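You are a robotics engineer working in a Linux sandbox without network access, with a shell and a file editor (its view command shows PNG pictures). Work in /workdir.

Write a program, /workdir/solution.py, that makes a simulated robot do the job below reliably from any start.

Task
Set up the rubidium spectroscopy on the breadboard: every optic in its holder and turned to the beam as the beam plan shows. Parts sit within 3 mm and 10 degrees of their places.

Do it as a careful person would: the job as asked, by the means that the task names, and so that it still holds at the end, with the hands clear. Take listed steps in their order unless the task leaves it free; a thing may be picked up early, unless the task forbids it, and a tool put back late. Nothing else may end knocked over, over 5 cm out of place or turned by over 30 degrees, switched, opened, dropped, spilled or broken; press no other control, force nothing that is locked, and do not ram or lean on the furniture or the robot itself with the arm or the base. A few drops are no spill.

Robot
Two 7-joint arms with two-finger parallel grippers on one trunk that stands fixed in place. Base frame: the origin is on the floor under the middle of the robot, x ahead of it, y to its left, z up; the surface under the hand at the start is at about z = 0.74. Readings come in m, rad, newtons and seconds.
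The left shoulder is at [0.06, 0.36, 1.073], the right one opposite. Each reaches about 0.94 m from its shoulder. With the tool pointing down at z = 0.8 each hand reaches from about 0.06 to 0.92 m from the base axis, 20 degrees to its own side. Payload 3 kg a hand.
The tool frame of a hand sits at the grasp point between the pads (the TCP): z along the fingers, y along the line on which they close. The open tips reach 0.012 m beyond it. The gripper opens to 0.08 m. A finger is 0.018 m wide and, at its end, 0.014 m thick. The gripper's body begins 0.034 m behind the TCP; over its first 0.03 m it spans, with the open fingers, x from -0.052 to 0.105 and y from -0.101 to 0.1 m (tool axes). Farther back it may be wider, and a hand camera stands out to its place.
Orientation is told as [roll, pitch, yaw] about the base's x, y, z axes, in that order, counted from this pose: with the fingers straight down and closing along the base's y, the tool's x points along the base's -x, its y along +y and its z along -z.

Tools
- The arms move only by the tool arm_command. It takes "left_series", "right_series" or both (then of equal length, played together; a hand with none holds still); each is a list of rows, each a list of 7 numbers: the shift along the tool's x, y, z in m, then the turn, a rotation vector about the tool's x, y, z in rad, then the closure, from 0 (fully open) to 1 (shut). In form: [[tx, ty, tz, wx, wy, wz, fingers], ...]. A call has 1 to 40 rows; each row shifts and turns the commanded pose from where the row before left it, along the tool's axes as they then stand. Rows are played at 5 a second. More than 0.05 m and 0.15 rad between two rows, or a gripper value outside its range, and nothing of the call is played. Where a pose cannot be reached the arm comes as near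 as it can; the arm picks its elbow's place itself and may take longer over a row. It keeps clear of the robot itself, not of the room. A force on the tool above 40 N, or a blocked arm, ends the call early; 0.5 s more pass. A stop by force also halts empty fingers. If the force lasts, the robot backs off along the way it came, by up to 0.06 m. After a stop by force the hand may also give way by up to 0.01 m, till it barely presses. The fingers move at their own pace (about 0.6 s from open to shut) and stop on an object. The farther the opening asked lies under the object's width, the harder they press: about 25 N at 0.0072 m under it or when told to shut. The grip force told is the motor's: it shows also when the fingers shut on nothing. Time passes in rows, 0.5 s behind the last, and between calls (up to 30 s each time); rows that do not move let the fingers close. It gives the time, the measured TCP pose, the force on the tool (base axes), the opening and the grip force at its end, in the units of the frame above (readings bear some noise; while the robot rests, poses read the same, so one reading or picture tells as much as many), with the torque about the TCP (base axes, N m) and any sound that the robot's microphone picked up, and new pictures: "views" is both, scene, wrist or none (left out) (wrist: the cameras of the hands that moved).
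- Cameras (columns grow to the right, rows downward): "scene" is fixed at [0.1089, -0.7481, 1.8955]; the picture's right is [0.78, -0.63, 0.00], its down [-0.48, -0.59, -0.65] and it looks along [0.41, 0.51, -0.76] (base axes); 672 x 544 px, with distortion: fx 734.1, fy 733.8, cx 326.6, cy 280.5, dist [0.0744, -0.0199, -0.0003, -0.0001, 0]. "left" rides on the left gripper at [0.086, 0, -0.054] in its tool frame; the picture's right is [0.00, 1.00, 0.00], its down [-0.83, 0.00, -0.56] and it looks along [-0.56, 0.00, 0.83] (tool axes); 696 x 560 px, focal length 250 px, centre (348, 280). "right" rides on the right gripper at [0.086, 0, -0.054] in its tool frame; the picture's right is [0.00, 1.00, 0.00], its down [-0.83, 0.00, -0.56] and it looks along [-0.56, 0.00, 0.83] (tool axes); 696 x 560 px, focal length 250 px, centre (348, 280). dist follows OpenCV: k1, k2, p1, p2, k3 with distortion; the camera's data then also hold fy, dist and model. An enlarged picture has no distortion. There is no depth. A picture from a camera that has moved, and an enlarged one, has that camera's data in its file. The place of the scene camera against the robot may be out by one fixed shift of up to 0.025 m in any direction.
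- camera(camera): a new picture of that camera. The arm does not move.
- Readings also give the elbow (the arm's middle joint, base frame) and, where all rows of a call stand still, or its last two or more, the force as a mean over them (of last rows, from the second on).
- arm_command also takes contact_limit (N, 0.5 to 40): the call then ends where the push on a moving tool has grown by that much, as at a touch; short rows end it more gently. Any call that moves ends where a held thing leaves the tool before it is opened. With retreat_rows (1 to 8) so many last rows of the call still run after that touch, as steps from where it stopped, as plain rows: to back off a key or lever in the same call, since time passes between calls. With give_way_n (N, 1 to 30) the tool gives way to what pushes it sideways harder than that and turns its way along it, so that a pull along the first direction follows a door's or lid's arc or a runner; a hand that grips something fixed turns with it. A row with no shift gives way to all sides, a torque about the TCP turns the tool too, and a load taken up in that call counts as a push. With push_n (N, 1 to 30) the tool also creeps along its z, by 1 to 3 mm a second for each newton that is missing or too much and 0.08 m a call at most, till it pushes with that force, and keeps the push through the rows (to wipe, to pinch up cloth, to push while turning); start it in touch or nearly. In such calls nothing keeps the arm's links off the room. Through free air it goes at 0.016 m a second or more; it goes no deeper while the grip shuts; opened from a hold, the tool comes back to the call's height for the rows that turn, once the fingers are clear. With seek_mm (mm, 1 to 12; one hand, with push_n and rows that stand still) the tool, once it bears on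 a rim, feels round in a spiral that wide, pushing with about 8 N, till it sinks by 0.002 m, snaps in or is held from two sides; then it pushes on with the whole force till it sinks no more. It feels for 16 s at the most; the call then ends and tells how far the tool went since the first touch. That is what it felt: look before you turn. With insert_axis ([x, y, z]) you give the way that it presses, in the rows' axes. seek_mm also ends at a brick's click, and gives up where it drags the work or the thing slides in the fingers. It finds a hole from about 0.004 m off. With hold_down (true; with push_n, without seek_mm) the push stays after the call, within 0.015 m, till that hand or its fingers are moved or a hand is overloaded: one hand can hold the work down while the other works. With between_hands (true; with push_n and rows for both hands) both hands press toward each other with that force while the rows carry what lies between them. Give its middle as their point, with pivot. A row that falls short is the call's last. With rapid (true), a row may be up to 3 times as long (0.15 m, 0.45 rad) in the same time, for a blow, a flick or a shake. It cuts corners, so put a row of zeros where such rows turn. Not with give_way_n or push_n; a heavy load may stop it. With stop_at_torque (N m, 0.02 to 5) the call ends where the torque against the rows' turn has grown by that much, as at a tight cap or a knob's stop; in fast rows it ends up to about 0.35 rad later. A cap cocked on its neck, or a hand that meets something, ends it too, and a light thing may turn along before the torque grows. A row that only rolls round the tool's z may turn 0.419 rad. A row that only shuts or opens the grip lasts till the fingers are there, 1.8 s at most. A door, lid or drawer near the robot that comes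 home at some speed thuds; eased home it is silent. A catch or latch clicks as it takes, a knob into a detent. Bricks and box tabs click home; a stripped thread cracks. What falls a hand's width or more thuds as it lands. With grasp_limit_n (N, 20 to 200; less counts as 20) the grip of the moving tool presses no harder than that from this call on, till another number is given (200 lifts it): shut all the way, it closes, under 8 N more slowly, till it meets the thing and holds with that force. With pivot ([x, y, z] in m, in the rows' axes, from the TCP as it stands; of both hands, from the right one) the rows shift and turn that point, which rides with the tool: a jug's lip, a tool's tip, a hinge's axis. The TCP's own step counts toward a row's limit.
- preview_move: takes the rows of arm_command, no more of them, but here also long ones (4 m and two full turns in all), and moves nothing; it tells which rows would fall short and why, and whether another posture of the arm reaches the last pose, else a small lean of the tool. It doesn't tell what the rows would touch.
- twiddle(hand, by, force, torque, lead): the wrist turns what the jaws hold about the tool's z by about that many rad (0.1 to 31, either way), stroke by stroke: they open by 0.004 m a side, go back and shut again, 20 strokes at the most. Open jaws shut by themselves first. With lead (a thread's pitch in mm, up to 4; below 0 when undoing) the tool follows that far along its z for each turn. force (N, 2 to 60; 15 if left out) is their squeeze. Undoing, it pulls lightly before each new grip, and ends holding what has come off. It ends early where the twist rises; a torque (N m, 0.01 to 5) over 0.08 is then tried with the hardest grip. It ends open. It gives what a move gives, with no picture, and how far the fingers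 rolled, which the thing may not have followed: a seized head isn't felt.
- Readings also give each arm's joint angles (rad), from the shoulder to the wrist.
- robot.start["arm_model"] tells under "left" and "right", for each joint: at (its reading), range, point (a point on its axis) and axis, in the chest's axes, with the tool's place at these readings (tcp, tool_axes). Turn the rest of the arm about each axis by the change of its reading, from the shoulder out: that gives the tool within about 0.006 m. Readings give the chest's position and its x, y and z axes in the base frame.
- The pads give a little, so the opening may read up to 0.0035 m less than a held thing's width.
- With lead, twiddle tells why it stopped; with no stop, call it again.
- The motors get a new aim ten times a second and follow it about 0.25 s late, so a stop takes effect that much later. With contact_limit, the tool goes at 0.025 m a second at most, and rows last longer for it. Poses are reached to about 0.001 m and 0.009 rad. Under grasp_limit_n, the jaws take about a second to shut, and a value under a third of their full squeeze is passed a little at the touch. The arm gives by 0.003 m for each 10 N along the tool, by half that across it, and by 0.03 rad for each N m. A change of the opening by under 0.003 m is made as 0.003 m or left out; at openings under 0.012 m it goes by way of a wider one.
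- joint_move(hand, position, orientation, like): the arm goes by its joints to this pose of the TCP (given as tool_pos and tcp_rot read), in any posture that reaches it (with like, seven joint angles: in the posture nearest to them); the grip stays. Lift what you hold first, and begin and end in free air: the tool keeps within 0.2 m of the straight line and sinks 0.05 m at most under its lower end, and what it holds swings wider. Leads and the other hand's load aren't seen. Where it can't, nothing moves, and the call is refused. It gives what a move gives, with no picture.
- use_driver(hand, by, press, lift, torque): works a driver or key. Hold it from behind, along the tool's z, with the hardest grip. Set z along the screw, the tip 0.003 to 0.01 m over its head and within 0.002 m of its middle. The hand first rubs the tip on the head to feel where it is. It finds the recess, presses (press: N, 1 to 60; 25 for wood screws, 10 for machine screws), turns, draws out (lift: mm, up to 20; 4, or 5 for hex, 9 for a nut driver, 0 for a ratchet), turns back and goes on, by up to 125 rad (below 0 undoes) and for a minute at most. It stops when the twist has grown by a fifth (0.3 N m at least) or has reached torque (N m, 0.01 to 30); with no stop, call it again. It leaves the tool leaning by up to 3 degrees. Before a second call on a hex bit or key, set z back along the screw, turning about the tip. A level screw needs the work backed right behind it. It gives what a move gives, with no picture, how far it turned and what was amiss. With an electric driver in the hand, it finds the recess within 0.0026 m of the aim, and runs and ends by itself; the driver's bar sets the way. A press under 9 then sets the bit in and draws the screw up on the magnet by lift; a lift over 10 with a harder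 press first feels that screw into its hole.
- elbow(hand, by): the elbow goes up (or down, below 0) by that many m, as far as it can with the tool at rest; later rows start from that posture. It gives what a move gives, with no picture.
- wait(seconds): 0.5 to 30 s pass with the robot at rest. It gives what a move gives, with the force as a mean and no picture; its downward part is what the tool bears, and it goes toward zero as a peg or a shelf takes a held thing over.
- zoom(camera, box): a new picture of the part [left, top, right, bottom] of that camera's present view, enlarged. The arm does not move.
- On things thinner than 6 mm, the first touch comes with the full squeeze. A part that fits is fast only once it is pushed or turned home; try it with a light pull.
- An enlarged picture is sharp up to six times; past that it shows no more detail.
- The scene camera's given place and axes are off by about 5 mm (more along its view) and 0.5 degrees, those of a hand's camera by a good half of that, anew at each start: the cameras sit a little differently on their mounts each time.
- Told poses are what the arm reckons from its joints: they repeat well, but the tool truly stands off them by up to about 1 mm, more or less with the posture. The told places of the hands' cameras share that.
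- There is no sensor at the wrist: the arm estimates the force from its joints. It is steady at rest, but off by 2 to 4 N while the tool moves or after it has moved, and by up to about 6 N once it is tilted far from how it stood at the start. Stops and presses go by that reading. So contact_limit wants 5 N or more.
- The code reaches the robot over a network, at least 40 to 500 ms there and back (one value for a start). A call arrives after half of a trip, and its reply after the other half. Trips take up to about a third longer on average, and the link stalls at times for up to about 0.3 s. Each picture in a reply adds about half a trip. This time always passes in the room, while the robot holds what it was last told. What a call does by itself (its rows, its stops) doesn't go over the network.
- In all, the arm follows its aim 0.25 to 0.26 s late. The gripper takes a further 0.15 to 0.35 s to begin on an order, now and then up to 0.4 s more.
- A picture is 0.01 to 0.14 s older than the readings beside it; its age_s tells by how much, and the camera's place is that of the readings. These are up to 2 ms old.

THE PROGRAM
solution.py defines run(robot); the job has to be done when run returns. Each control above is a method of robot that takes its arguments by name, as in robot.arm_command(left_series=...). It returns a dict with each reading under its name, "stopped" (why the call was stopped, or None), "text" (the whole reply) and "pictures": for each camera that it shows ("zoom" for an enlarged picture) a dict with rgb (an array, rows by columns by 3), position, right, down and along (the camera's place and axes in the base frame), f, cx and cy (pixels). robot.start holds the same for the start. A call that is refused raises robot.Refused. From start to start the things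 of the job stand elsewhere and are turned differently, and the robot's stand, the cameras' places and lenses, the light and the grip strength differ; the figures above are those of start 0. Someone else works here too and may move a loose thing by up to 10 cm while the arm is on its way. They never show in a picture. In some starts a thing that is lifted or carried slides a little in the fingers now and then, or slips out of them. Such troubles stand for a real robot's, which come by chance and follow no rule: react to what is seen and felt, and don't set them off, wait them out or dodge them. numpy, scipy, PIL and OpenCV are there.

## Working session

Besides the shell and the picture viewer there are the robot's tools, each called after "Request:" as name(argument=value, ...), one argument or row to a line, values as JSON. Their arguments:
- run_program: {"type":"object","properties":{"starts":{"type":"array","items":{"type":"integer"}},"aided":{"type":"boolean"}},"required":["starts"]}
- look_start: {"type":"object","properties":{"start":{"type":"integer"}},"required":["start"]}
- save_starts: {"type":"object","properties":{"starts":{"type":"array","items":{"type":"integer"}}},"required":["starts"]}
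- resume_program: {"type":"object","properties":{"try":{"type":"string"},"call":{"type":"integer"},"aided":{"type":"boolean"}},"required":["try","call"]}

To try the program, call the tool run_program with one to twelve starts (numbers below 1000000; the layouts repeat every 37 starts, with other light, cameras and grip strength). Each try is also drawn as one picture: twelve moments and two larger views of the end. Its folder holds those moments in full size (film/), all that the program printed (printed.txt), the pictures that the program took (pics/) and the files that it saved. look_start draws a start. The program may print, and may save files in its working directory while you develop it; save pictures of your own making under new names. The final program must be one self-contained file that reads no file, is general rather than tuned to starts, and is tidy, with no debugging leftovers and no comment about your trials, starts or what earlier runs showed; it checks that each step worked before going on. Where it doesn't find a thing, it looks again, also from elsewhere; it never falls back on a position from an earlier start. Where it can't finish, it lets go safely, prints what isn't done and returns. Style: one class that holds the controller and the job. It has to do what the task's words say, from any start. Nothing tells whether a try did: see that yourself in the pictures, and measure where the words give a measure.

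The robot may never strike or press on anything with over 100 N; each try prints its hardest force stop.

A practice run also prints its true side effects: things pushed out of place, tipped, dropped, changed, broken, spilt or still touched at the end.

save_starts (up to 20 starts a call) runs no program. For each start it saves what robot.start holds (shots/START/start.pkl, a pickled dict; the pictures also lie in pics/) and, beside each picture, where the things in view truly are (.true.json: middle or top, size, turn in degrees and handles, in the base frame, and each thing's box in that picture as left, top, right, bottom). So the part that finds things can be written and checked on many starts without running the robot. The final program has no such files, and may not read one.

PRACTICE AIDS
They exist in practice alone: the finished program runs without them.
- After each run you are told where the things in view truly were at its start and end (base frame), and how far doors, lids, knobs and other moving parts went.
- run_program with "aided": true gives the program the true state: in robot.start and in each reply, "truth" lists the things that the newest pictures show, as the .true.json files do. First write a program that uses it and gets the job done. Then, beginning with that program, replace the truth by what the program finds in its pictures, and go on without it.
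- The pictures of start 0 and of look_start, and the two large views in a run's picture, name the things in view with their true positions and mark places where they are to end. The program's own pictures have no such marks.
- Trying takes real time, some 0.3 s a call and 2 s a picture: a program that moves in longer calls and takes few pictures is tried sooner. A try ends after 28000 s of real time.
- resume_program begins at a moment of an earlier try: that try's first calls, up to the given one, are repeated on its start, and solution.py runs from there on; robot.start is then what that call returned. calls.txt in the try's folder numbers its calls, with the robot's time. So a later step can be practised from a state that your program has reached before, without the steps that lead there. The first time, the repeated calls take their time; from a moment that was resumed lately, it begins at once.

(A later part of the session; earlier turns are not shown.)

```bash
cd /workdir && cat src/d_grasp.py src/e_job.py
```

```text
# ---------------------------------------------------------------- the hand, its grips and the arm

SIDES = {1: 'left', -1: 'right'}
DOWN = np.diag([-1.0, 1.0, -1.0])
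FULL_GAP = 0.08
CLEAR_HEIGHT = 0.865
CAMERA = frame((0.086, 0, -0.054), np.array([Y, unit(np.array([-0.83, 0, -0.56])), unit(np.array([-0.56, 0, 0.83]))]).T)

# The hand in the tool's frame, in millimetres; the fingers are shut.
FINGERS = {side: [box((0, side * 7.25, 3), (18, 14.5, 18), 'hand'),
                  solid([(x, side * y, z) for x in (-10.5, 10.5)
                         for y, z in ((1, -6), (15.5, -6), (27, -24), (27, -34), (6, -34))], 'hand')] for side in SIDES}
PALM = box((0, 0, -42), (48, 208, 16), 'hand')
HAND = [box((0, 0, -98), (50, 212, 132), 'hand'), box((-40, 0, -61), (30, 38, 46), 'hand'),
        solid([(x, y, z) for y in (-21, 21) for x, z in ((93, -41), (114, -71), (68, -57), (90, -88))], 'hand'),
        box((52, 0, -84), (56, 24, 34), 'hand'), rod((0, 0, -160), Z, 96, 90, 'hand', 12)]



def block_grips(middle, size, dislikes):
    """The grips across a block, along those of its axes for which a dislike is given."""
    return [(middle, (np.array(size) / 2 - 1) * (1 - axis), axis, size @ axis, None, dislike)
            for axis, dislike in zip((X, Y, Z), dislikes)]


# Grips: the middle and half size of the patch that the pads may touch, the closing axis, the width, the axis about
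# which the grip may roll, and how little it is liked.
BY_POST = ((0, 0, 21), (0, 0, 16), X, 12.6, Z, 2.5)
RING_GRIPS = (((0, 0, 57), (0, 6, 0), X, 37.5, Y, 0), ((0, 0, 71), (9, 0, 3), Y, 12, None, 1), BY_POST)
GRIPS = {
    'iris': RING_GRIPS, 'blue waveplate': RING_GRIPS, 'yellow waveplate': RING_GRIPS, 'lens': RING_GRIPS,
    'mirror': (*block_grips((0, 3.9, 57), (38, 10, 38), (0, 99, 0.8)), ((0, -0.3, 57), (17, 0, 17), Y, 18.5, None, 2),
               BY_POST),
    'collimator': (*block_grips((0, 0, 55), (30, 14, 34), (0, 1.2, 1.2)), ((0, -18, 57), (0, 9, 0), X, 16, Y, 1.2),
                   ((0, -5, 57), (3, 0, 3), Y, 45.6, None, 1.2), BY_POST),
    'dump': (((0, 2, 57.3), (0, 12, 0), X, 23, Y, 0), ((0, 2, 57.3), (7, 0, 7), Y, 28, None, 0.8), BY_POST),
    'cube': (*block_grips((0, 0, 42), (34, 34, 8), (0, 0)), *block_grips((0, 0, 57), (20, 20, 20), (1.8, 1.8)), BY_POST),
    'filter': (*block_grips((0, 0, 56), (36, 10, 36), (0, 1.4, 0.8)), BY_POST),
    'photodiode': (*block_grips((0, 4, 58.3), (32, 24, 40.6), (0, 0.8, 1.5)), BY_POST),
    'cell': (((0, 0, 0), (33, 0, 0), Y, 25, X, 0), ((0, 0, 0), (0, 8, 8), X, 69, None, 1.6)),
}
# Where the middle of the patch may lie in the tool's frame (x, z); the room beside each open finger, with its cost.
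PAD_SPOTS = np.array([(side * x, 0, z) for x in (0, 3, 5, 7, 9, 12, 15, 19, 23, 27, 31) for side in (1, -1)[:1 + bool(x)]
                      for z in (-3, 0, 3, 6, 8, 10, 12, 14, 17, 20, 23, 26)], float)
FINGER_ROOMS = ((7.5, 0), (4, 0.4), (13, 0.3))


@lru_cache(None)
def approaches(kind):
    """All directions from which the hand can grip an optic, each with the tool's pose in the optic's frame."""
    found = []
    for middle, half, closing, width, rolling, dislike in GRIPS[kind]:
        angles = np.arange(-90, 90, 15) if rolling is Z else np.arange(-60, 61, 15)
        rolls = np.eye(3)[None] if rolling is None else about(rolling, angles)
        ahead = np.roll(closing, 1)
        plain = np.array([np.c_[np.cross(way * closing, ahead), way * closing, ahead] for way in (1, -1)])
        for axes in (rolls[:, None, None] @ about(closing, np.arange(0, 360, 15))[:, None] @ plain).reshape(-1, 3, 3):
            found.append(Record(pose=frame(np.array(middle) * MM, axes), half=half, width=width * MM, dislike=dislike,
                                holds=None))
    return found


def with_holds(approach, body):
    """Lists the tool's poses, the openings and their costs for an approach: the less the pads touch, the dearer."""
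    if approach.holds is None:
        axes = axes_of(approach.pose)
        patch = np.array(list(product(*(np.arange(0.5 - half, half) if half else [0] for half in approach.half))))
        x, _, z = np.moveaxis(patch @ axes + PAD_SPOTS[:, None], -1, 0)
        touch = np.clip(np.minimum(9 - np.abs(x), np.minimum(12 - z, z + 6)) / 4, 0, 1).sum(1)
        touch **= 1 / np.count_nonzero(approach.half)
        skin = carry(inverse(approach.pose), np.r_[body.skin[:, :3], body.edges[:, :3]])
        x, _, z = np.moveaxis(skin[np.abs(skin[:, 1]) > approach.width / 2 + 0.0022] / MM + PAD_SPOTS[:, None], -1, 0)
        fine = (touch > 4) & ~((np.abs(x) < 12) & (z < 13.5)).any(1)
        costs = approach.dislike + 0.12 * np.maximum(11 - touch, 0) + 0.025 * length(PAD_SPOTS - (0, 0, 3))
        rooms = np.array([room for room in FINGER_ROOMS if approach.width + 2 * room[0] * MM <= FULL_GAP])
        approach.holds = np.repeat(approach.pose @ frame(-PAD_SPOTS[fine] * MM), len(rooms), 0)
        approach.gaps = np.tile(approach.width + 2 * rooms[:, 0] * MM, fine.sum())
        approach.costs = (costs[fine, None] + rooms[:, 1]).ravel()
    return approach


def lattice(one, spacing):
    """Points spread over the surface of a solid."""
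    low, high = one.corners.min(0), one.corners.max(0)
    steps = [np.linspace(a, b, int(np.ceil((b - a) / spacing)) + 1) for a, b in zip(low, high)]
    points = np.stack(np.meshgrid(*steps), -1).reshape(-1, 3)
    depth = (points @ one.planes[:, :3].T + one.planes[:, 3]).max(1)
    return np.r_[one.corners, one.edges[::round(spacing / 0.003), :3], points[(depth < 1e-6) & (depth > -0.7 * spacing)]]


@lru_cache(None)
def hand_points():
    """Points on the hand, each with the side of the finger that it moves with (0 for none), in batches."""
    groups = [(lattice(one, 0.005), side) for side in SIDES for one in FINGERS[side]]
    groups += [(lattice(one, 0.009), 0) for one in HAND]
    points = np.concatenate([np.c_[group, np.tile((1, side), (len(group), 1))] for group, side in groups])
    order = np.argsort(-points[:, 2] + 0.03 * np.random.default_rng(0).normal(size=len(points)))
    return [batch.T.astype(np.float32) for batch in np.split(points[order], [60, 200, 600, 1400])]


MAP_CORNER, MAP_SIZE = (0.1, -0.95), (1200, 1900)


def tops_of(thing, extra):
    """The heights of a thing's solids on the millimetre map, grown by a margin for safety."""
    patches, inward = [], inverse(thing.pose)
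    for one in thing.body.solids:
        margin = extra + (0.009 if thing.body is CARD else 0.0023)
        corners = carry(thing.pose, one.corners)[:, :2] - MAP_CORNER
        low = np.clip((corners.min(0) - margin) / MM, 0, MAP_SIZE).astype(int)
        high = np.clip((corners.max(0) + margin) / MM + 1, 0, MAP_SIZE).astype(int)
        x, y = (MAP_CORNER[k] + (np.arange(low[k], high[k]) + 0.5) * MM for k in (0, 1))
        a, b, c, d = (one.planes @ inward).T[:, :, None, None]
        c = np.where(np.abs(c) < 1e-6, 1e-6, c)
        level = (margin * (1 - 0.5 * np.abs(c)) - a * x[:, None] - b * y - d) / c
        top, bottom = np.where(c > 0, level, np.inf).min(0), np.where(c < 0, level, -np.inf).max(0)
        patches.append((np.s_[low[0]:high[0], low[1]:high[1]], np.where(top > bottom, top, 0).astype(np.float32)))
    return patches


def relief(things, extra=0.0, floor=TABLE_TOP + MM):
    """A map of the highest point over each square millimetre of the bench."""
    heights = np.full(MAP_SIZE, floor + extra / 2, np.float32)
    for thing in things:
        known = thing.__dict__.setdefault('tops', {})
        if extra not in known or known[extra][0] is not thing.pose:
            known[extra] = thing.pose, tops_of(thing, extra)
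        for cells, top in known[extra][1]:
            np.maximum(heights[cells], top, out=heights[cells])
    return heights


def above(heights, points):
    """How far each point is above a relief."""
    row, column = (((points[..., k] - MAP_CORNER[k]) / MM).astype(np.int32) for k in (0, 1))
    return points[..., 2] - heights.take(row * MAP_SIZE[1] + column, mode='clip')


def hand_clear(heights, tools, gaps):
    """For each pose of the tool: can the hand come straight down to it?"""
    clear = np.ones(len(tools), bool)
    spread = np.reshape(gaps, (-1, 1)) / 2 * tools[:, :3, 1]
    moves = np.concatenate([tools[:, :3], spread[..., None]], 2).astype(np.float32)
    for batch in hand_points():
        if clear.any():
            clear[clear] = above(heights, np.swapaxes(moves[clear] @ batch, 1, 2)).min(1) > 0
    return clear


def hand_costs(reliefs, tools, gaps, width):
    """What it costs to open and shut the fingers at each pose: nothing, a little if it is tight, or infinity."""
    costs = np.zeros(len(tools))
    for heights, openings, fine in ((reliefs.with_optic, gaps, np.inf), (reliefs.tight, 0 * gaps + width, np.inf),
                                    (reliefs.roomy, gaps, 0.6)):
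        left = np.flatnonzero(np.isfinite(costs))
        costs[left[~hand_clear(heights, tools[left], openings[left])]] += fine
    return costs


def lean_of(axes):
    """The angle between the tool and straight down."""
    return np.arccos(np.clip(-axes[..., 2, 2], -1, 1))


def bearing(arm, tools):
    """Poses as position, lean vector and yaw; the yaw is counted so that the last joint stays in its range."""
    lean = unit(np.cross(-Z, tools[..., :3, 2])) * lean_of(axes_of(tools))[..., None]
    level = turn(-lean) @ axes_of(tools) @ DOWN
    out = place(tools) - arm.shoulder
    middle = np.arctan2(out[..., 1], out[..., 0]) - arm.side * np.pi / 4
    yaw = middle + (np.arctan2(level[..., 1, 0], level[..., 0, 0]) - middle + np.pi) % (2 * np.pi) - np.pi
    return np.concatenate([place(tools), lean, yaw[..., None]], -1)


def tool_at(bearings):
    return frame(bearings[..., :3], turn(bearings[..., 3:6]) @ turn(bearings[..., 6:] * Z) @ DOWN)


def stretch(arm, tools):
    """Roughly how far the wrist is from the shoulder."""
    out = place(tools) - 0.207 * tools[..., :3, 2] - arm.shoulder
    along = (out * tools[..., :3, 2]).sum(-1)
    return np.hypot(np.sqrt(np.maximum((out ** 2).sum(-1) - along ** 2, 0)) - 0.088, along)


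def chain(arm, joints):
    """The joints' points and axes and the tool's pose, for rows of joint angles."""
    pose, points, axes = np.tile(arm.chest, (len(joints), 1, 1)), [], []
    for point, axis, angles in zip(arm.points, arm.axes, (joints - arm.at).T):
        points.append(carry(pose, point))
        axes.append(axes_of(pose) @ axis)
        pose = pose @ frame(point, turn(angles[:, None] * axis)) @ frame(-point)
    return np.stack(points, 1), np.stack(axes, 1), pose @ arm.tool_at_start


def postures(arm, tools, joints):
    """The joint angles to which the arm comes from the given ones for each pose of the tool, and which get there."""
    joints = np.tile(joints, (len(tools), 1))
    start, goal = bearing(arm, chain(arm, joints[:1])[2]), bearing(arm, tools)
    damping = np.diag([3e-4, 3e-4, 3e-3, 3e-4, 3e-4, 3e-4, 3e-4])
    for share in np.minimum(np.arange(1, 15) / 7, 1):
        aim = tool_at(start + (goal - start) * share)
        points, axes, tool = chain(arm, joints)
        miss = np.c_[place(aim) - place(tool), 0.3 * turn_of(axes_of(aim) @ np.swapaxes(axes_of(tool), 1, 2))]
        lever = np.concatenate([np.cross(axes, place(tool)[:, None] - points), 0.3 * axes], 2)
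        step = np.linalg.solve(lever @ np.swapaxes(lever, 1, 2) + damping, lever @ miss[..., None])[..., 0]
        joints = np.clip(joints + step.clip(-0.5, 0.5), *arm.limits.T)
    return joints, length(miss) < 0.0015


def wrist_clear(arm, joints, heights):
    """For each posture: are the wrist and the forearm above the relief?"""
    points, axes, tool = chain(arm, joints)
    wrist, elbow, hinge = points[:, 5], points[:, 3], axes[:, 5]
    balls = [place(tool) - 0.24 * tool[:, :3, 2]]
    balls += [wrist + (elbow - wrist) * share + side * hinge for share in (0, 0.25, 0.5) for side in (-0.07, 0, 0.07)]
    steps = np.arange(-0.044, 0.045, 0.011)
    ball = grid_over(steps, steps, 0.0).reshape(-1, 3)
    ball[:, 2] = -np.sqrt(0.068 ** 2 - (ball ** 2).sum(1))
    return above(heights, np.stack(balls, 1)[:, :, None] + ball).min((1, 2)) > 0


def strain(arm, tools, heights):
    """How awkward each pose of the tool is for the arm; infinite if out of reach or if the arm would touch."""
    joints, reached = postures(arm, tools, arm.at)
    spare = np.minimum(joints - arm.limits[:, 0], arm.limits[:, 1] - joints).min(1)
    far = np.maximum(stretch(arm, tools) - 0.64, 0) / 0.07
    fine = reached & (spare > 0.08) & (far < 1) & wrist_clear(arm, joints, heights)
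    return np.where(fine, 0.8 * far ** 2 + 2 * np.maximum(0.35 - spare, 0), np.inf)


# ---------------------------------------------------------------- the job

LIMITS = (2.2, 3.6, 5.5, 12)
# The limits of cost and the stages of goals with which a move is sought, in turn.
ESCALATION = (*product(LIMITS[:2], range(2)), *product(LIMITS[2:], range(3)), (LIMITS[-1], 3))
MOST_MOVES, MOVES_EACH, MOST_TOURS = 80, 7, 9
LOW_OPTICS = ('cube', 'cell')
ROWS = (0,) * 4 + (1,) * 7 + (2,) * 3
# Survey stations of the left camera (x, y from the board's middle, yaw); the right camera takes their mirror image.
STATIONS = ((-0.22, 0.42, 0), (-0.22, 0.12, 0), (0, 0.12, 0), (0, 0.10, 80), (0, 0.42, 0), (0, 0.52, -80), (0, 0.24, -80))
SEARCH_ORDER = ('collimator', 'photodiode', 'yellow waveplate', 'lens', 'cube', 'filter', 'blue waveplate', 'cell',
                'mirror', 'dump', 'iris')


class SpectroscopyBuilder:
    """Drives the two arms and keeps track of what stands where."""

    def __init__(self, robot):
        self.robot, self.readings = robot, robot.start
        self.arms = [self.describe_arm(side) for side in SIDES]
        self.board, self.furniture, self.holders, self.seats = None, [], [], []
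        self.parts, self.vouched, self.routes, self.tours = [], [], {}, 0
        self.failed, self.refused = [], []

    # ------------------------------------------------------------ controller

    def describe_arm(self, side):
        name = SIDES[side]
        model = self.readings['arm_model'][name]
        chest = frame(self.readings['chest position'], np.array(self.readings['chest axes']).T)
        arm = Record(side=side, name=name, chest=chest, at=np.array(model['at']), limits=np.array(model['range']),
                     points=np.array(model['point']), axes=unit(np.array(model['axis'])),
                     tool_at_start=frame(model['tcp'], np.array(model['tool_axes']).T),
                     shoulder=carry(chest, np.array(model['point'][0])),
                     rest=frame((0.33, side * 0.58, 1.1), DOWN), mount=np.eye(4), closure=0.0, load=None, hold=None)
        arm.aim = self.tool(arm)
        arm.lens = inverse(arm.aim) @ develop(self.readings['pictures'][name], arm.mount, []).told
        return arm

    def tool(self, arm):
        axes = Rotation.from_euler('xyz', self.readings[arm.name + '_tcp_rot']).as_matrix() @ DOWN
        return frame(self.readings[arm.name + '_tool_pos'], axes)
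< truncated lines 276-327 >
...range(0, 0.2, 0.03):
            span = goal - start
            count = int(max((length(span[:3]) + 3 * bow) / 0.046, length(span[3:]) / 0.135)) + 1
            share = np.arange(1, count + 1)[:, None] / count
            back = bow * np.minimum(1, 4 * np.minimum(share, 1 - share))
            poses = self.lifted(arm, frame(-X * back) @ tool_at(start + span * share))
            load = carry(poses @ arm.hold, arm.load.body.corners) if arm.load else place(poses)
            if hand_clear(cards, poses[:-1], FULL_GAP * (1 - arm.closure)).all() and above(cards, load).min() > 0:
                break
        return list(poses)

    def rise(self, arm):
        """Straight up, slowly at first, to where the hand and its load clear everything."""
        top = self.lifted(arm, arm.aim)
        climb = top[2, 3] - arm.aim[2, 3]
        if climb < 0.002:
            return True
        slow = [frame(Z * height) @ arm.aim for height in (0.003, 0.008, 0.015, 0.024, 0.036) if height < climb]
        return self.follow(arm, [*slow, top], 0.025)

    def free_hand(self, arm):
        """Rises, and opens the fingers wide unless they hold something."""
        self.rise(arm)
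        if arm.closure > 0 and not arm.load:
            self.set_gap(arm, FULL_GAP)

    def travel(self, arm, goal):
        """Up, and over everything to the place above a pose. The other arm makes room first."""
        for other in self.arms:
            if other is not arm and length(place(other.aim) - place(other.rest)) > 0.05:
                self.retire(other)
        return self.rise(arm) and self.follow(arm, self.route(arm, arm.aim, self.lifted(arm, goal)))

    def retire(self, arm):
        self.rise(arm)
        if not self.follow(arm, self.route(arm, arm.aim, arm.rest)):
            self.untangle(arm)

    def untangle(self, arm):
        """Brings an arm that fell short of its aim back to a plain posture."""
        self.rise(arm)
        self.follow(arm, [frame(Z * max(1.05 - arm.aim[2, 3], 0) - X * 0.05) @ arm.aim])
        try:
            self.readings = self.robot.joint_move(hand=arm.name, position=[float(v) for v in place(arm.rest)],
                                                  orientation=[0.0, 0.0, 0.0], like=[float(v) for v in arm.at])
        except self.robot.Refused:
            pass
        arm.aim = self.tool(arm)

    def in_reach(self, arm, tools):
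        """Asks the robot whether the arm can go down to each of the poses in turn."""
        poses = [arm.aim]
        for tool in tools:
            top = self.lifted(arm, tool)
            way = self.route(arm, self.lifted(arm, poses[-1]), top)
            poses += [*way[3::4], top, tool, top]
        try:
            reply = self.robot.preview_move(**{arm.name + '_series': self.rows_through(poses, arm.closure, 1, 1)[:40]})
        except self.robot.Refused:
            return True
        return 'every row is in reach' in reply['text']

    def come_over(self, arm, tool):
        """Travels to the place above a pose; tells whether the arm, as it then stands, has room to go down to it."""
        if not self.travel(arm, tool):
            return False
        joints = postures(arm, tool[None], self.readings[arm.name + '_joint angles'])[0]
        return wrist_clear(arm, joints, relief([*self.fixtures(), *self.resting()]))[0]

    # ------------------------------------------------------------ looking

    def fixtures(self):
        return [self.board, *self.furniture]

    def resting(self, *but):
        """The optics that are known and not in a hand."""
        but = (*but, *(arm.load for arm in self.arms))
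        return [part for part in self.parts if all(part is not other for other in but)]

    def forget(self, *parts):
        self.parts = [part for part in self.parts if all(part is not other for other in parts)]

    def view_of(self, arm, picture):
        tool = develop(picture, arm.mount, []).told @ inverse(arm.lens)
        blockers = [(tool @ frame(Y * side * self.gap(arm) / 2), FINGERS[side]) for side in SIDES] + [(tool, [PALM])]
        view = develop(picture, arm.mount, blockers)
        view.side, view.tool, view.past_hand = arm.side, tool, view.open
        if arm.load:
            view.open = develop(picture, arm.mount, [*blockers, (tool @ arm.hold, arm.load.body.solids)]).open
        if self.furniture:
            explain(view, [Record(body=TABLE, pose=self.board.pose), *self.fixtures()])
        return view

    def picture(self, arm):
        return self.view_of(arm, self.robot.camera(camera=arm.name)['pictures'][arm.name])

    def close_up(self, arm, points):
        """An enlarged picture that shows the points."""
        first = self.robot.start['pictures'][arm.name]
        size = np.array(first['rgb'].shape[1::-1])
        camera = Record(pose=self.tool(arm) @ arm.lens @ arm.mount, f=first['f'], centre=(first['cx'], first['cy']))
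        pixels = project(camera, points)[0]
        half = size / 2 * np.clip((np.ptp(pixels, axis=0) / size).max() * 1.25, 0.3, 0.9)
        middle = np.clip((pixels.min(0) + pixels.max(0)) / 2, half, size - half)
        reply = self.robot.zoom(camera=arm.name, box=[int(v) for v in (*(middle - half), *(middle + half))])
        return self.view_of(arm, reply['pictures']['zoom'])

    def look_at(self, arm, point, eyes, towards):
        """A picture of a point from a side other than the given eyes', with the hand near the given pose."""
        yaw, ahead, aside = np.array(list(product(np.arange(0, 360, 20), (0.02, 0.07, 0.12, 0.18),
                                                  (-0.1, -0.05, 0, 0.05, 0.1)))).T
        axes = about(Z, yaw) @ DOWN
        offset = np.c_[ahead - place(CAMERA)[0], aside, np.zeros(len(yaw))]
        tools = frame(np.r_[point[:2], CLEAR_HEIGHT + 0.035] + (axes @ offset[..., None])[..., 0], axes)
        sights = unit(place(tools @ CAMERA) - point)
        apart = np.abs(bearing(arm, tools) - bearing(arm, towards))
        cost = 8 * length(place(tools @ CAMERA) - point) + 0.5 * apart[:, 6] + length(apart[:, :3]) + 2 * np.abs(aside)
        for eye in eyes:
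            cost += 4 * np.maximum(0.7 - np.arccos(np.clip(sights @ unit(eye - point), -1, 1)), 0)
        heights = relief(self.furniture, 0.01)
        cost += strain(arm, tools, heights) + np.where(hand_clear(heights, tools, FULL_GAP), 0, np.inf)
        if np.isfinite(cost.min()) and not self.travel(arm, tools[cost.argmin()]):
            self.untangle(arm)
        return self.picture(arm)

    def look_round(self, point, count=3):
        arm, views = min(self.arms, key=lambda arm: length(arm.shoulder - point) - 9 * bool(arm.load)), []
        for _ in range(count):
            views.append(self.look_at(arm, point, [place(view.pose) for view in views], arm.aim))
        return views

    def tour(self, middle, shift=(0, 0)):
        """Pictures of the whole bench from both hands."""
        views, self.tours = [], self.tours + 1
        for arm in self.arms:
            self.free_hand(arm)
            for x, y, yaw in STATIONS:
                axes = about(Z, arm.side * yaw) @ DOWN
                spot = np.r_[middle[:2] + shift + (x, arm.side * y), 1.02] - axes @ place(CAMERA)
                out = (spot - arm.shoulder) * (1, 1, 0)
                if not self.travel(arm, frame(spot - unit(out) * max(length(out) - 0.77, 0), axes)):
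                    self.untangle(arm)
                views.append(self.picture(arm))
        return views

    def survey(self):
        """Finds the board, the furniture and the optics, and calibrates the hand cameras on the board's holes."""
        views = [self.view_of(arm, self.robot.start['pictures'][arm.name]) for arm in self.arms]
        board = find_board(views)[0]
        for _ in range(3):
            views = self.tour(place(board))
            board, mounts, agreeing = calibrate(views, find_board(views)[0])
            if agreeing > 150 and length(place(find_board(views)[0]) - place(board)) < 0.005:
                break
        else:
            raise RuntimeError('the breadboard was not found')
        for arm in self.arms:
            arm.mount = mounts[arm.side]
        self.board = Record(body=BOARD, pose=board)
        self.take_stock(views)

    def take_stock(self, views):
        """Brings everything up to date from the pictures of a tour."""
        self.furnish(find_furniture(views, self.board.pose))
        for view in views:
            explain(view, [Record(body=TABLE, pose=self.board.pose), *self.fixtures()])
        self.update(views, place(self.board.pose), 2.0)

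    def missing(self):
        kinds = [kind for kind, *_ in PLAN]
        for part in self.parts:
            kinds.remove(part.kind)
        return sorted(kinds, key=SEARCH_ORDER.index)

    def clues(self, part, views):
        near = best_views(views, carry(part.pose, part.body.head))
        return [evidence(view, part.kind, self.resting(part)) for view in near]

    def doubted(self, part, clues):
        """Do the pictures speak against an optic being where it is thought to be?"""
        moved = improve(part.kind, part.pose, clues, (0.006, 0.006, 0, 0, 0, 0.3), 0.002)
        here, there = rate(part.kind, np.array([part.pose, moved]), clues, 0.002)
        shift = length(carry(moved, part.body.corners) - carry(part.pose, part.body.corners)).max()
        return here < -0.08 or (there > here + 0.15 and shift > 0.004)

    def refit(self, part, views):
        """Fits an optic anew to the views; tells whether they bear it out."""
        clues = self.clues(part, views)
        sighting = settle(part.kind, part.pose, clues)
        there = sighting.score + sighting.support > 0.33 and not self.doubted(sighting, clues)
        if there:
            part.pose = sighting.pose
        return there

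    def update(self, views, point, radius):
        """Fits the optics round a point anew, checks the others and searches for all that are not where they were."""
        gone = []
        for part in self.resting():
            centre, clues = carry(part.pose, part.body.centre), self.clues(part, views)
            if len(clues) > 1 and (not self.refit(part, views) if length((centre - point)[:2]) < radius
                                   else self.doubted(part, clues)):
                gone.append(part)
        self.forget(*gone)
        for strict in (True, False):
            for kind in self.missing():
                self.find(kind, views, [carry(part.pose, part.body.head) for part in gone if part.kind == kind], strict)

    def find(self, kind, views, hints, strict):
        """Searches the views for one optic of a kind, and notes it."""
        xs = self.board.pose[0, 3] + np.arange(-0.22, 0.36, 0.004)
        ys = self.board.pose[1, 3] + np.arange(-0.62, 0.62, 0.004)
        clues = [evidence(view, kind, self.resting()) for view in views]
        spots = [*hot_spots(kind, clues, xs, ys, {'mirror': 5, 'dump': 8, 'iris': 10}.get(kind, 3)), *hints]
        sighting = search(kind, spots, clues, self.fixtures(), self.resting(), self.seats, strict)
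        if sighting:
            sighting.moved, sighting.handy, sighting.stuck = 0, None, None
            self.parts.append(sighting)

    def look_again(self, points, everywhere=False):
        """Looks for the missing and the doubted optics round the points, then if need be on the whole bench."""
        for point in points:
            self.update(self.look_round(point, 4), point, 0.13)
        for again in (False, True):
            if (self.missing() or (everywhere and not again)) and self.tours < MOST_TOURS:
                self.take_stock(self.tour(place(self.board.pose), (-0.06, 0.05) if self.tours % 2 else (0, 0)))
        self.vouched = [part for part in self.resting()
                        if any(length(carry(part.pose, part.body.centre) - point) < 0.03 for point in points)]

    def surprises(self, views, point, *but):
        """Checks the things round a point in new pictures; gives the places of those that have moved."""
        places = []
        for part in self.resting(*but, *self.vouched):
            centre = carry(part.pose, part.body.centre)
            clues = self.clues(part, views) if length(centre - point) < 0.22 else []
            if clues and self.doubted(part, clues):
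                places.append(centre)
        return places

    # ------------------------------------------------------------ planning

    def furnish(self, furniture):
        """Notes the stands and cards, and lists the holders of the plan in its order and the stands' sockets."""
        self.furniture, self.holders = furniture, []
        for (kind, x, y, degrees), row in zip(PLAN, ROWS):
            pose = self.board.pose @ frame(np.array([x, y, 63 if kind == 'cell' else 6]) * MM, about(Z, degrees))
            self.holders.append(Record(kind=kind, row=row, pose=pose, body=SHAPES[kind],
                                       form=SEATS['cradle' if kind == 'cell' else 'holder']))
        sockets = [Record(kind=None, pose=stand.pose @ frame(np.array([x, y, 11]) * MM), form=SEATS['socket'])
                   for stand in furniture if stand.body is not CARD for x, y in SOCKETS[stand.side]]
        self.seats = self.holders + sockets

    @staticmethod
    def targets(kind, seat, any_turn=False):
        """The poses that an optic may have in a seat."""
        if kind == 'cell':
            turns = (about(Z, [0, 180])[:, None] @ about(X, [0, -15, 15, -30, 30])).reshape(-1, 3, 3)
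        else:
            turns = about(Z, np.arange(0, 360, 30) if any_turn else [0, 180] if kind in TWO_WAYS else [0])
        return [Record(pose=seat.pose @ frame(axes=axes), seat=seat, cost=0.5 * (any_turn and bool(seat.kind)))
                for axes in turns]

    @staticmethod
    def is_level(kind, pose):
        return abs(pose[2, 0]) < 0.07 if kind == 'cell' else pose[2, 2] > 0.99

    def sits_in(self, part, seat):
        return length(place(part.pose) - place(seat.pose)) < 0.003 and self.is_level(part.kind, part.pose)

    def is_placed(self, part, seat):
        along = (inverse(seat.pose) @ part.pose)[0, 0]
        return part.kind == seat.kind and self.sits_in(part, seat) \
            and (abs(along) if part.kind in TWO_WAYS else along) > np.cos(np.radians(5))

    def open_jobs(self):
        """The optics that are not yet in place, each with its holder, in the plan's order."""
        seats = [seat for seat in self.holders if not any(self.is_placed(p, seat) for p in self.parts)]
        loose = [part for part in self.parts if not any(self.is_placed(part, seat) for seat in self.holders)]
        if not (seats and loose):
            return []
        cost = [[length(place(part.pose) - place(seat.pose)) ** 2 - self.sits_in(part, seat) + 100 * (part.kind != seat.kind)
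                 for part in loose] for seat in seats]
        return [(loose[j], seats[i]) for i, j in zip(*linear_sum_assignment(cost)) if loose[j].kind == seats[i].kind]
```

```bash
cd /workdir && sed -n 40,102p src/e_job.py
```

```text
        return arm

    def tool(self, arm):
        axes = Rotation.from_euler('xyz', self.readings[arm.name + '_tcp_rot']).as_matrix() @ DOWN
        return frame(self.readings[arm.name + '_tool_pos'], axes)

    def gap(self, arm):
        return self.readings[arm.name + '_finger_gap']

    @staticmethod
    def rows_through(poses, closure, stride=0.048, twist=0.145):
        """Rows that lead from the first pose through the others."""
        rows = []
        for start, end in zip(poses, poses[1:]):
            step = inverse(start) @ end
            turning = turn_of(axes_of(step))
            count = int(max(length(place(step)) / stride, length(turning) / twist)) + 1
            rows += [[*map(float, turn(-turning * k / count) @ place(step) / count), *map(float, turning / count),
                      closure] for k in range(count)]
        return rows

    def follow(self, arm, poses, stride=0.048, **options):
        """Moves the tool through the poses; tells whether it came to the last."""
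        rows = self.rows_through([arm.aim, *poses], arm.closure, stride)
        for first in range(0, len(rows), 40):
            self.readings = self.robot.arm_command(**{arm.name + '_series': rows[first:first + 40]}, views='none',
                                                   **options)
            if self.readings['stopped']:
                break
        off = inverse(poses[-1]) @ self.tool(arm)
        shift, twist = place(off), turn_of(axes_of(off))
        drift = 0.015 * length(place(poses[-1]) - place(arm.aim))
        if self.readings['stopped'] or length(shift) > 0.004 + drift or length(twist) > 0.04:
            arm.aim = self.tool(arm)
            return False
        trust = 0.3 if len(rows) > 3 else 0.0
        arm.aim = poses[-1] @ frame(shift * (0.7 if drift > MM and length(shift) > 0.002 else trust), turn(twist * trust))
        return True

    def set_gap(self, arm, gap):
        arm.closure = float(np.clip(1 - gap / FULL_GAP, 0, 1))
        return self.follow(arm, [arm.aim])

    def lifted(self, arm, tools):
        """The poses raised as far as needed for the hand, the wrist and the load to pass over everything."""
        corners = np.concatenate([one.corners for one in (*HAND, FINGERS[1][0], FINGERS[-1][0])])
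        corners = np.r_[corners, corners[-16:] + Y * FULL_GAP / 2, corners[-16:] - Y * FULL_GAP / 2,
                        about(Z, np.arange(0, 360, 30)) @ (0.15, 0, -0.207)]
        if arm.load:
            corners = np.r_[corners, carry(arm.hold, arm.load.body.corners)]
        return frame(Z * np.maximum(CLEAR_HEIGHT - carry(tools, corners)[..., 2].min(-1), 0)[..., None]) @ tools

    def route(self, arm, start, goal):
        """Poses from one raised pose to another that keep off the cards."""
        start, goal = bearing(arm, start), bearing(arm, goal)
        cards = relief([thing for thing in self.furniture if thing.body is CARD])
        for bow in np.arange(0, 0.2, 0.03):
            span = goal - start
            count = int(max((length(span[:3]) + 3 * bow) / 0.046, length(span[3:]) / 0.135)) + 1
            share = np.arange(1, count + 1)[:, None] / count
            back = bow * np.minimum(1, 4 * np.minimum(share, 1 - share))
            poses = self.lifted(arm, frame(-X * back) @ tool_at(start + span * share))
            load = carry(poses @ arm.hold, arm.load.body.corners) if arm.load else place(poses)
```

```bash
cd /workdir && cat src/f_steps.py
```

```text
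    @staticmethod
    def among(noted, arm, tools):
        """Which poses are close to one that has been noted for the arm."""
        near = np.zeros(tools.shape[:-2], bool)
        for side, pose in noted:
            if side == arm.side:
                alike = (axes_of(tools) * axes_of(pose)).sum((-1, -2)) > 2.95
                near |= alike & (length(place(tools) - place(pose)) < 0.012)
        return near

    def spare_targets(self, part):
        """The poses in which an optic can wait: the cell on a flat top, the others in any socket or holder."""
        if part.kind == 'cell':
            return self.floor_targets(part, 20)
        return [target for seat in self.seats if seat.kind != 'cell' and not self.sits_in(part, seat)
                for target in self.targets(part.kind, seat, True)]

    def floor_targets(self, part, most):
        """Poses in which an optic can be laid down on a free patch of the table or the board, each way up."""
        heights, steps = relief([*self.fixtures(), *self.resting(part)]), np.arange(-0.05, 0.051, 0.005)
        disc = grid_over(steps, steps, 0.0).reshape(-1, 3)
        spots = carry(self.board.pose, grid_over(np.arange(-0.12, 0.18, 0.01), np.arange(-0.53, 0.54, 0.01), 0.0))
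        spots = spots.reshape(-1, 3) * (1, 1, 0)
        levels = -above(heights, spots[:, None] + disc[length(disc) < 0.051])
        spots[:, 2] = levels.min(1) - MM
        spots, chosen = spots[np.ptp(levels, axis=1) < MM], [place(part.pose)]
        while len(spots) and len(chosen) <= most:
            apart = length(spots[:, None] - chosen).min(1)
            spots = spots[apart > 0.04]
            chosen += list(spots[apart[apart > 0.04].argsort()[-1:]])
        middle = (part.body.corners.min(0) + part.body.corners.max(0)) / 2
        ways = [frame(-carry(way, middle) * (1, 1, 0)) @ way for way in resting_ways(part.kind)]
        return [Record(pose=unrolled(part.kind, frame(spot, about(Z, degrees)) @ way), seat=None, cost=0.6 * rank)
                for spot in chosen[1:] for rank, way in enumerate(ways) for degrees in range(0, 360, 45)]

    def moves(self, part, targets, others, limit, pose=None, arms=None, ways=None):
        """Yields the best move of an optic to each target that can be had within the limit, the cheapest first."""
        pose, arms, ways = part.pose if pose is None else pose, arms or self.arms, ways or approaches(part.kind)
        in_hand, things = any(arm.load is part for arm in arms), [*self.fixtures(), *others]
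        optics, core = relief(others, floor=0.0), part.body.skin[::2, :3] - 0.004 * part.body.skin[::2, 3:6]
        targets = [target for target in targets if above(optics, carry(target.pose, part.body.skin[::2, :3])).min() > 0]
        if not targets or not (in_hand or above(optics, carry(pose, core)).min() > 0):
            return
        at_end = Record(tight=relief(things, -0.0012 if in_hand else 0.0), roomy=relief(things, 0.003))
        at_end.with_optic = at_end.tight
        at_start = Record(**{**vars(at_end), 'with_optic': relief([*things, Record(body=part.body, pose=pose)])})
        ways = [way for way in ways if in_hand or lean_of(axes_of(pose @ way.pose)) < 1.1]
        middles = np.array([way.pose for way in ways]).reshape(-1, 4, 4)
        starts, ends = pose @ middles, np.array([target.pose for target in targets])[:, None] @ middles
        leans = np.where(lean_of(axes_of(ends)) < 1.2, 0.6 * lean_of(axes_of(ends)) ** 2, np.inf)
        leans += np.array([target.cost for target in targets])[:, None]
        if not in_hand:
            leans += 1.2 * lean_of(axes_of(starts)) ** 2
        awkward = np.array([np.where((stretch(arm, ends) < 0.71) & ~self.among(self.refused, arm, ends), leans, np.inf) for arm in arms])
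        if not in_hand:
            awkward += np.array([np.where(self.among(self.refused, arm, starts), np.inf, strain(arm, starts, at_end.tight))
                                 for arm in arms])[:, None]
        bounds = awkward + [way.dislike for way in ways]
        queue = np.argwhere(bounds < limit)[np.argsort(bounds[bounds < limit], kind='stable')]
        first, best, done = {}, {}, np.zeros(len(targets), bool)
        while len(queue):
            batch, queue = queue[:60], queue[60:]
            for index, arm in enumerate(arms):
                _, goals, sides = batch[batch[:, 0] == index].T
                for goal, side, extra in zip(goals, sides, strain(arm, ends[goals, sides], at_end.tight)):
                    way, base = with_holds(ways[side], part.body), awkward[index, goal, side] + extra
                    if side not in first:
                        first[side] = way.costs + (0 if in_hand else hand_costs(at_start, pose @ way.holds, way.gaps, way.width))
                    cheap = np.flatnonzero(base + first[side] < (best[goal].cost if goal in best else limit))
                    for some in np.split(cheap[np.argsort(first[side][cheap])], [3]):
                        some = some[base + first[side][some] < (best[goal].cost if goal in best else limit)]
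                        costs = base + first[side][some] + hand_costs(at_end, targets[goal].pose @ way.holds[some], way.gaps[some], way.width)
                        if len(some) and costs.min() < (best[goal].cost if goal in best else limit):
                            hold = some[costs.argmin()]
                            best[goal] = Record(cost=costs.min(), part=part, arm=arm, target=targets[goal], way=way,
                                                hold=way.holds[hold], gap=way.gaps[hold])
            least = np.array([first[side].min(initial=np.inf) if side in first else way.dislike for side, way in enumerate(ways)])
            ahead = awkward[tuple(queue.T)] + least[queue[:, 2]]
            for goal in sorted(best, key=lambda goal: best[goal].cost):
                if not done[goal] and best[goal].cost <= ahead.min(initial=np.inf) + 0.15:
                    done[goal] = True
                    yield best[goal]
            bar = np.array([best[goal].cost if goal in best else limit for goal in range(len(targets))])
            keep = ~done[queue[:, 1]] & (ahead < bar[queue[:, 1]])
            queue = queue[keep][np.argsort(ahead[keep], kind='stable')]
        yield from sorted((move for goal, move in best.items() if not done[goal]), key=lambda move: move.cost)

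    def best_move(self, part, targets, others, limit, **options):
        return next(self.moves(part, targets, others, limit, **options), None)

    def finished_before(self, seat):
        """The optics that may already stand in their holders when the seat's turn comes."""
        return [other for other in self.holders if other.row <= seat.row and other is not seat]

    def goals(self, part, seat, stage):
        """Where an optic may go: 0 its holder, 1 seats that lead to that, 2 places to lie that lead to those, 3 any."""
        if stage == 0:
            return self.targets(part.kind, seat)
        if (id(part), stage) not in self.routes:
            earlier = self.finished_before(seat)
            if stage == 1:
                found = [(move.target, move.cost)
                         for move in self.moves(part, self.spare_targets(part), earlier, 6, seat.pose)]
            elif stage == 2:
                onward = [(target, self.best_move(part, self.goals(part, seat, 1)[::2], earlier, 6, pose=target.pose))
                          for target in self.floor_targets(part, 6) if part.kind != 'cell' and target.cost < 1]
                found = [(target, move.cost) for target, move in onward if move]
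            else:
                found = [(target, target.cost + 3 * (abs(target.pose[2, :3] @ part.pose[2, :3]) > 0.9))
                         for target in self.floor_targets(part, 8)]
            self.routes[id(part), stage] = [Record(pose=target.pose, seat=target.seat, cost=cost)
                                            for target, cost in found]
        return self.routes[id(part), stage]

    def in_the_way(self, part, targets, limit, spots):
        """The fewest optics round the spots that have to go before an optic can be brought to a target."""
        def apart(job):
            return min(length((carry(job[0].pose, job[0].body.head) - spot)[:2]) for spot in spots)

        def frees(jobs):
            return jobs and self.best_move(part, targets, self.resting(part, *(other for other, _ in jobs)), limit)

        jobs = self.open_jobs()
        if limit == LIMITS[-1]:
            jobs += [(other, seat) for other, seat in product(self.parts, self.holders) if self.is_placed(other, seat)]
        blockers = sorted((job for job in jobs if job[0] is not part and apart(job) < 0.22), key=apart)
        if not frees(blockers):
            return []
        for job in blockers[::-1]:
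            fewer = [other for other in blockers if other is not job]
            blockers = fewer if frees(fewer) else blockers
        return blockers

    def towards(self, part, targets, limit, depth):
        """A move that brings an optic to one of the targets, or that clears its way."""
        move = self.best_move(part, targets, self.resting(part), limit)
        if move or not (depth and targets):
            return move
        spots = [carry(part.pose, part.body.centre)]
        spots += [place(targets[0].pose)] * all(target.seat is targets[0].seat for target in targets)
        for blocker, seat in self.in_the_way(part, targets, limit, spots):
            for stage in (1, 2) if limit > LIMITS[1] else (1,):
                aside = [target for target in self.goals(blocker, seat, stage)
                         if min(length((place(target.pose) - spot)[:2]) for spot in spots) > 0.12]
                move = blocker.moved < MOVES_EACH and self.towards(blocker, aside, limit, depth - 1)
                if move:
                    return move
        return None

    def can_grip(self, part, pose, others, limit):
        return bool(self.best_move(part, [Record(pose=pose, seat=None, cost=0.0)], others, limit, pose=pose))

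    def is_handy(self, part, seat):
        """Will an optic stay put, and still be easy to take when its turn comes?"""
        if part.handy is not part.pose and self.is_level(part.kind, part.pose) \
                and self.can_grip(part, part.pose, self.finished_before(seat), LIMITS[0]):
            part.handy = part.pose
        return part.handy is part.pose

    def free_slides(self, part):
        """The level shifts by which an optic can slide without meeting anything, those into the open first."""
        things, centre = [*self.fixtures(), *self.resting(part)], carry(part.pose, part.body.centre)
        heights, skin = relief(things, -0.003), carry(part.pose, part.body.skin[:, :3]) + Z * 2 * MM
        shifts = (about(Z, np.arange(0, 360, 15)) @ X)[:, None] * np.arange(0, 0.11, 0.005)[:, None]
        met = (above(heights, skin + shifts[..., None, :]) < 0).sum(2)
        shifts = shifts[:, 4::3][np.logical_and.accumulate(met <= met[0, 0] + 2, 1)[:, 4::3]]
        steps = np.arange(-0.08, 0.081, 0.005)
        around = grid_over(steps, steps, 0.0).reshape(-1, 3)
        rises = np.clip(skin[:, 2].min() - centre[2] + above(heights, centre + shifts[:, None] + around), -0.06, 0.06)
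        crowding = np.abs(rises) @ np.exp(-(length(around) / 0.05) ** 2) / 3
        away = length(centre + shifts - place(self.board.pose) + 0.1 * X)
        return shifts[np.argsort(crowding + 2 * away + 3 * length(shifts))]

    def drag_for(self, part):
        """A way to draw an optic that can't be gripped into the open, with the fingertips pressed on its top."""
        heights, own = relief([*self.fixtures(), *self.resting(part)], MM), relief([part], -0.002, 0.0)
        yaw, lean = np.array(list(product(np.arange(0, 360, 15), (0, -15, 15, -30, 30, -45, 45)))).T
        axes = about(Z, yaw) @ DOWN @ about(Y, lean)
        tips = np.c_[-0.009 * np.sign(axes[:, 2, 0].round(3)), 0 * yaw, 0 * yaw + 0.012]
        tools = frame(carry(part.pose, part.body.head), axes) @ frame(-tips)
        fingertips = np.concatenate([lattice(FINGERS[side][0], 0.003) for side in SIDES])
        tools[:, 2, 3] -= above(own, carry(tools, fingertips)).min(1)
        tools = tools[hand_clear(heights, tools, np.zeros(len(tools))) & hand_clear(own, frame(Z * MM) @ tools, np.zeros(len(tools)))]
        costs = [np.where(self.among(self.refused, arm, tools), np.inf, strain(arm, tools, heights) + lean_of(axes_of(tools)))
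                 for arm in self.arms]
        options = [(self.arms[k // len(tools)], tools[k % len(tools)]) for k in np.argsort(np.ravel(costs)) if np.ravel(costs)[k] < np.inf]
        drags = []
        for shift in self.free_slides(part):
            for arm, tool in options:
                path = frame(np.linspace(0, 1, 12)[:, None] * shift) @ tool
                if hand_clear(heights, path, np.zeros(12)).all() and strain(arm, path[-1:], heights) < np.inf:
                    drags.append(Record(part=part, arm=arm, tool=tool, shift=shift, way=None))
                    if self.can_grip(part, frame(shift) @ part.pose, self.resting(part), LIMITS[1]):
                        return drags[-1]
                    break
            if len(drags) > 15:
                break
        return next(iter(drags), None)

    def next_move(self):
        """The next thing to do. Optics that would get walled in are taken first, then the leaflet's rows in order."""
        self.routes = {}
        jobs = [(part, seat) for part, seat in self.open_jobs() if part.moved < MOVES_EACH and part.stuck is not part.pose]
        jobs.sort(key=lambda job: job[0].kind not in LOW_OPTICS)
        rows = sorted({seat.row for _, seat in jobs})
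        early = [(part, seat) for part, seat in jobs if not self.is_handy(part, seat)
                 and not any(self.sits_in(part, other) for other in self.seats)]
        for group in (early, *([job for job in jobs if job[1].row == row] for row in rows)):
            for (limit, stage), depth, (part, seat) in product(ESCALATION, (0, 2), group):
                if stage or seat.row == rows[0] or group is not early:
                    move = part.stuck is not part.pose and self.towards(part, self.goals(part, seat, stage), limit, depth)
                    if move:
                        return move
            for part, _ in group:
                move = part.stuck is not part.pose and self.drag_for(part)
                if move:
                    return move
                part.stuck = part.pose
        return None
```

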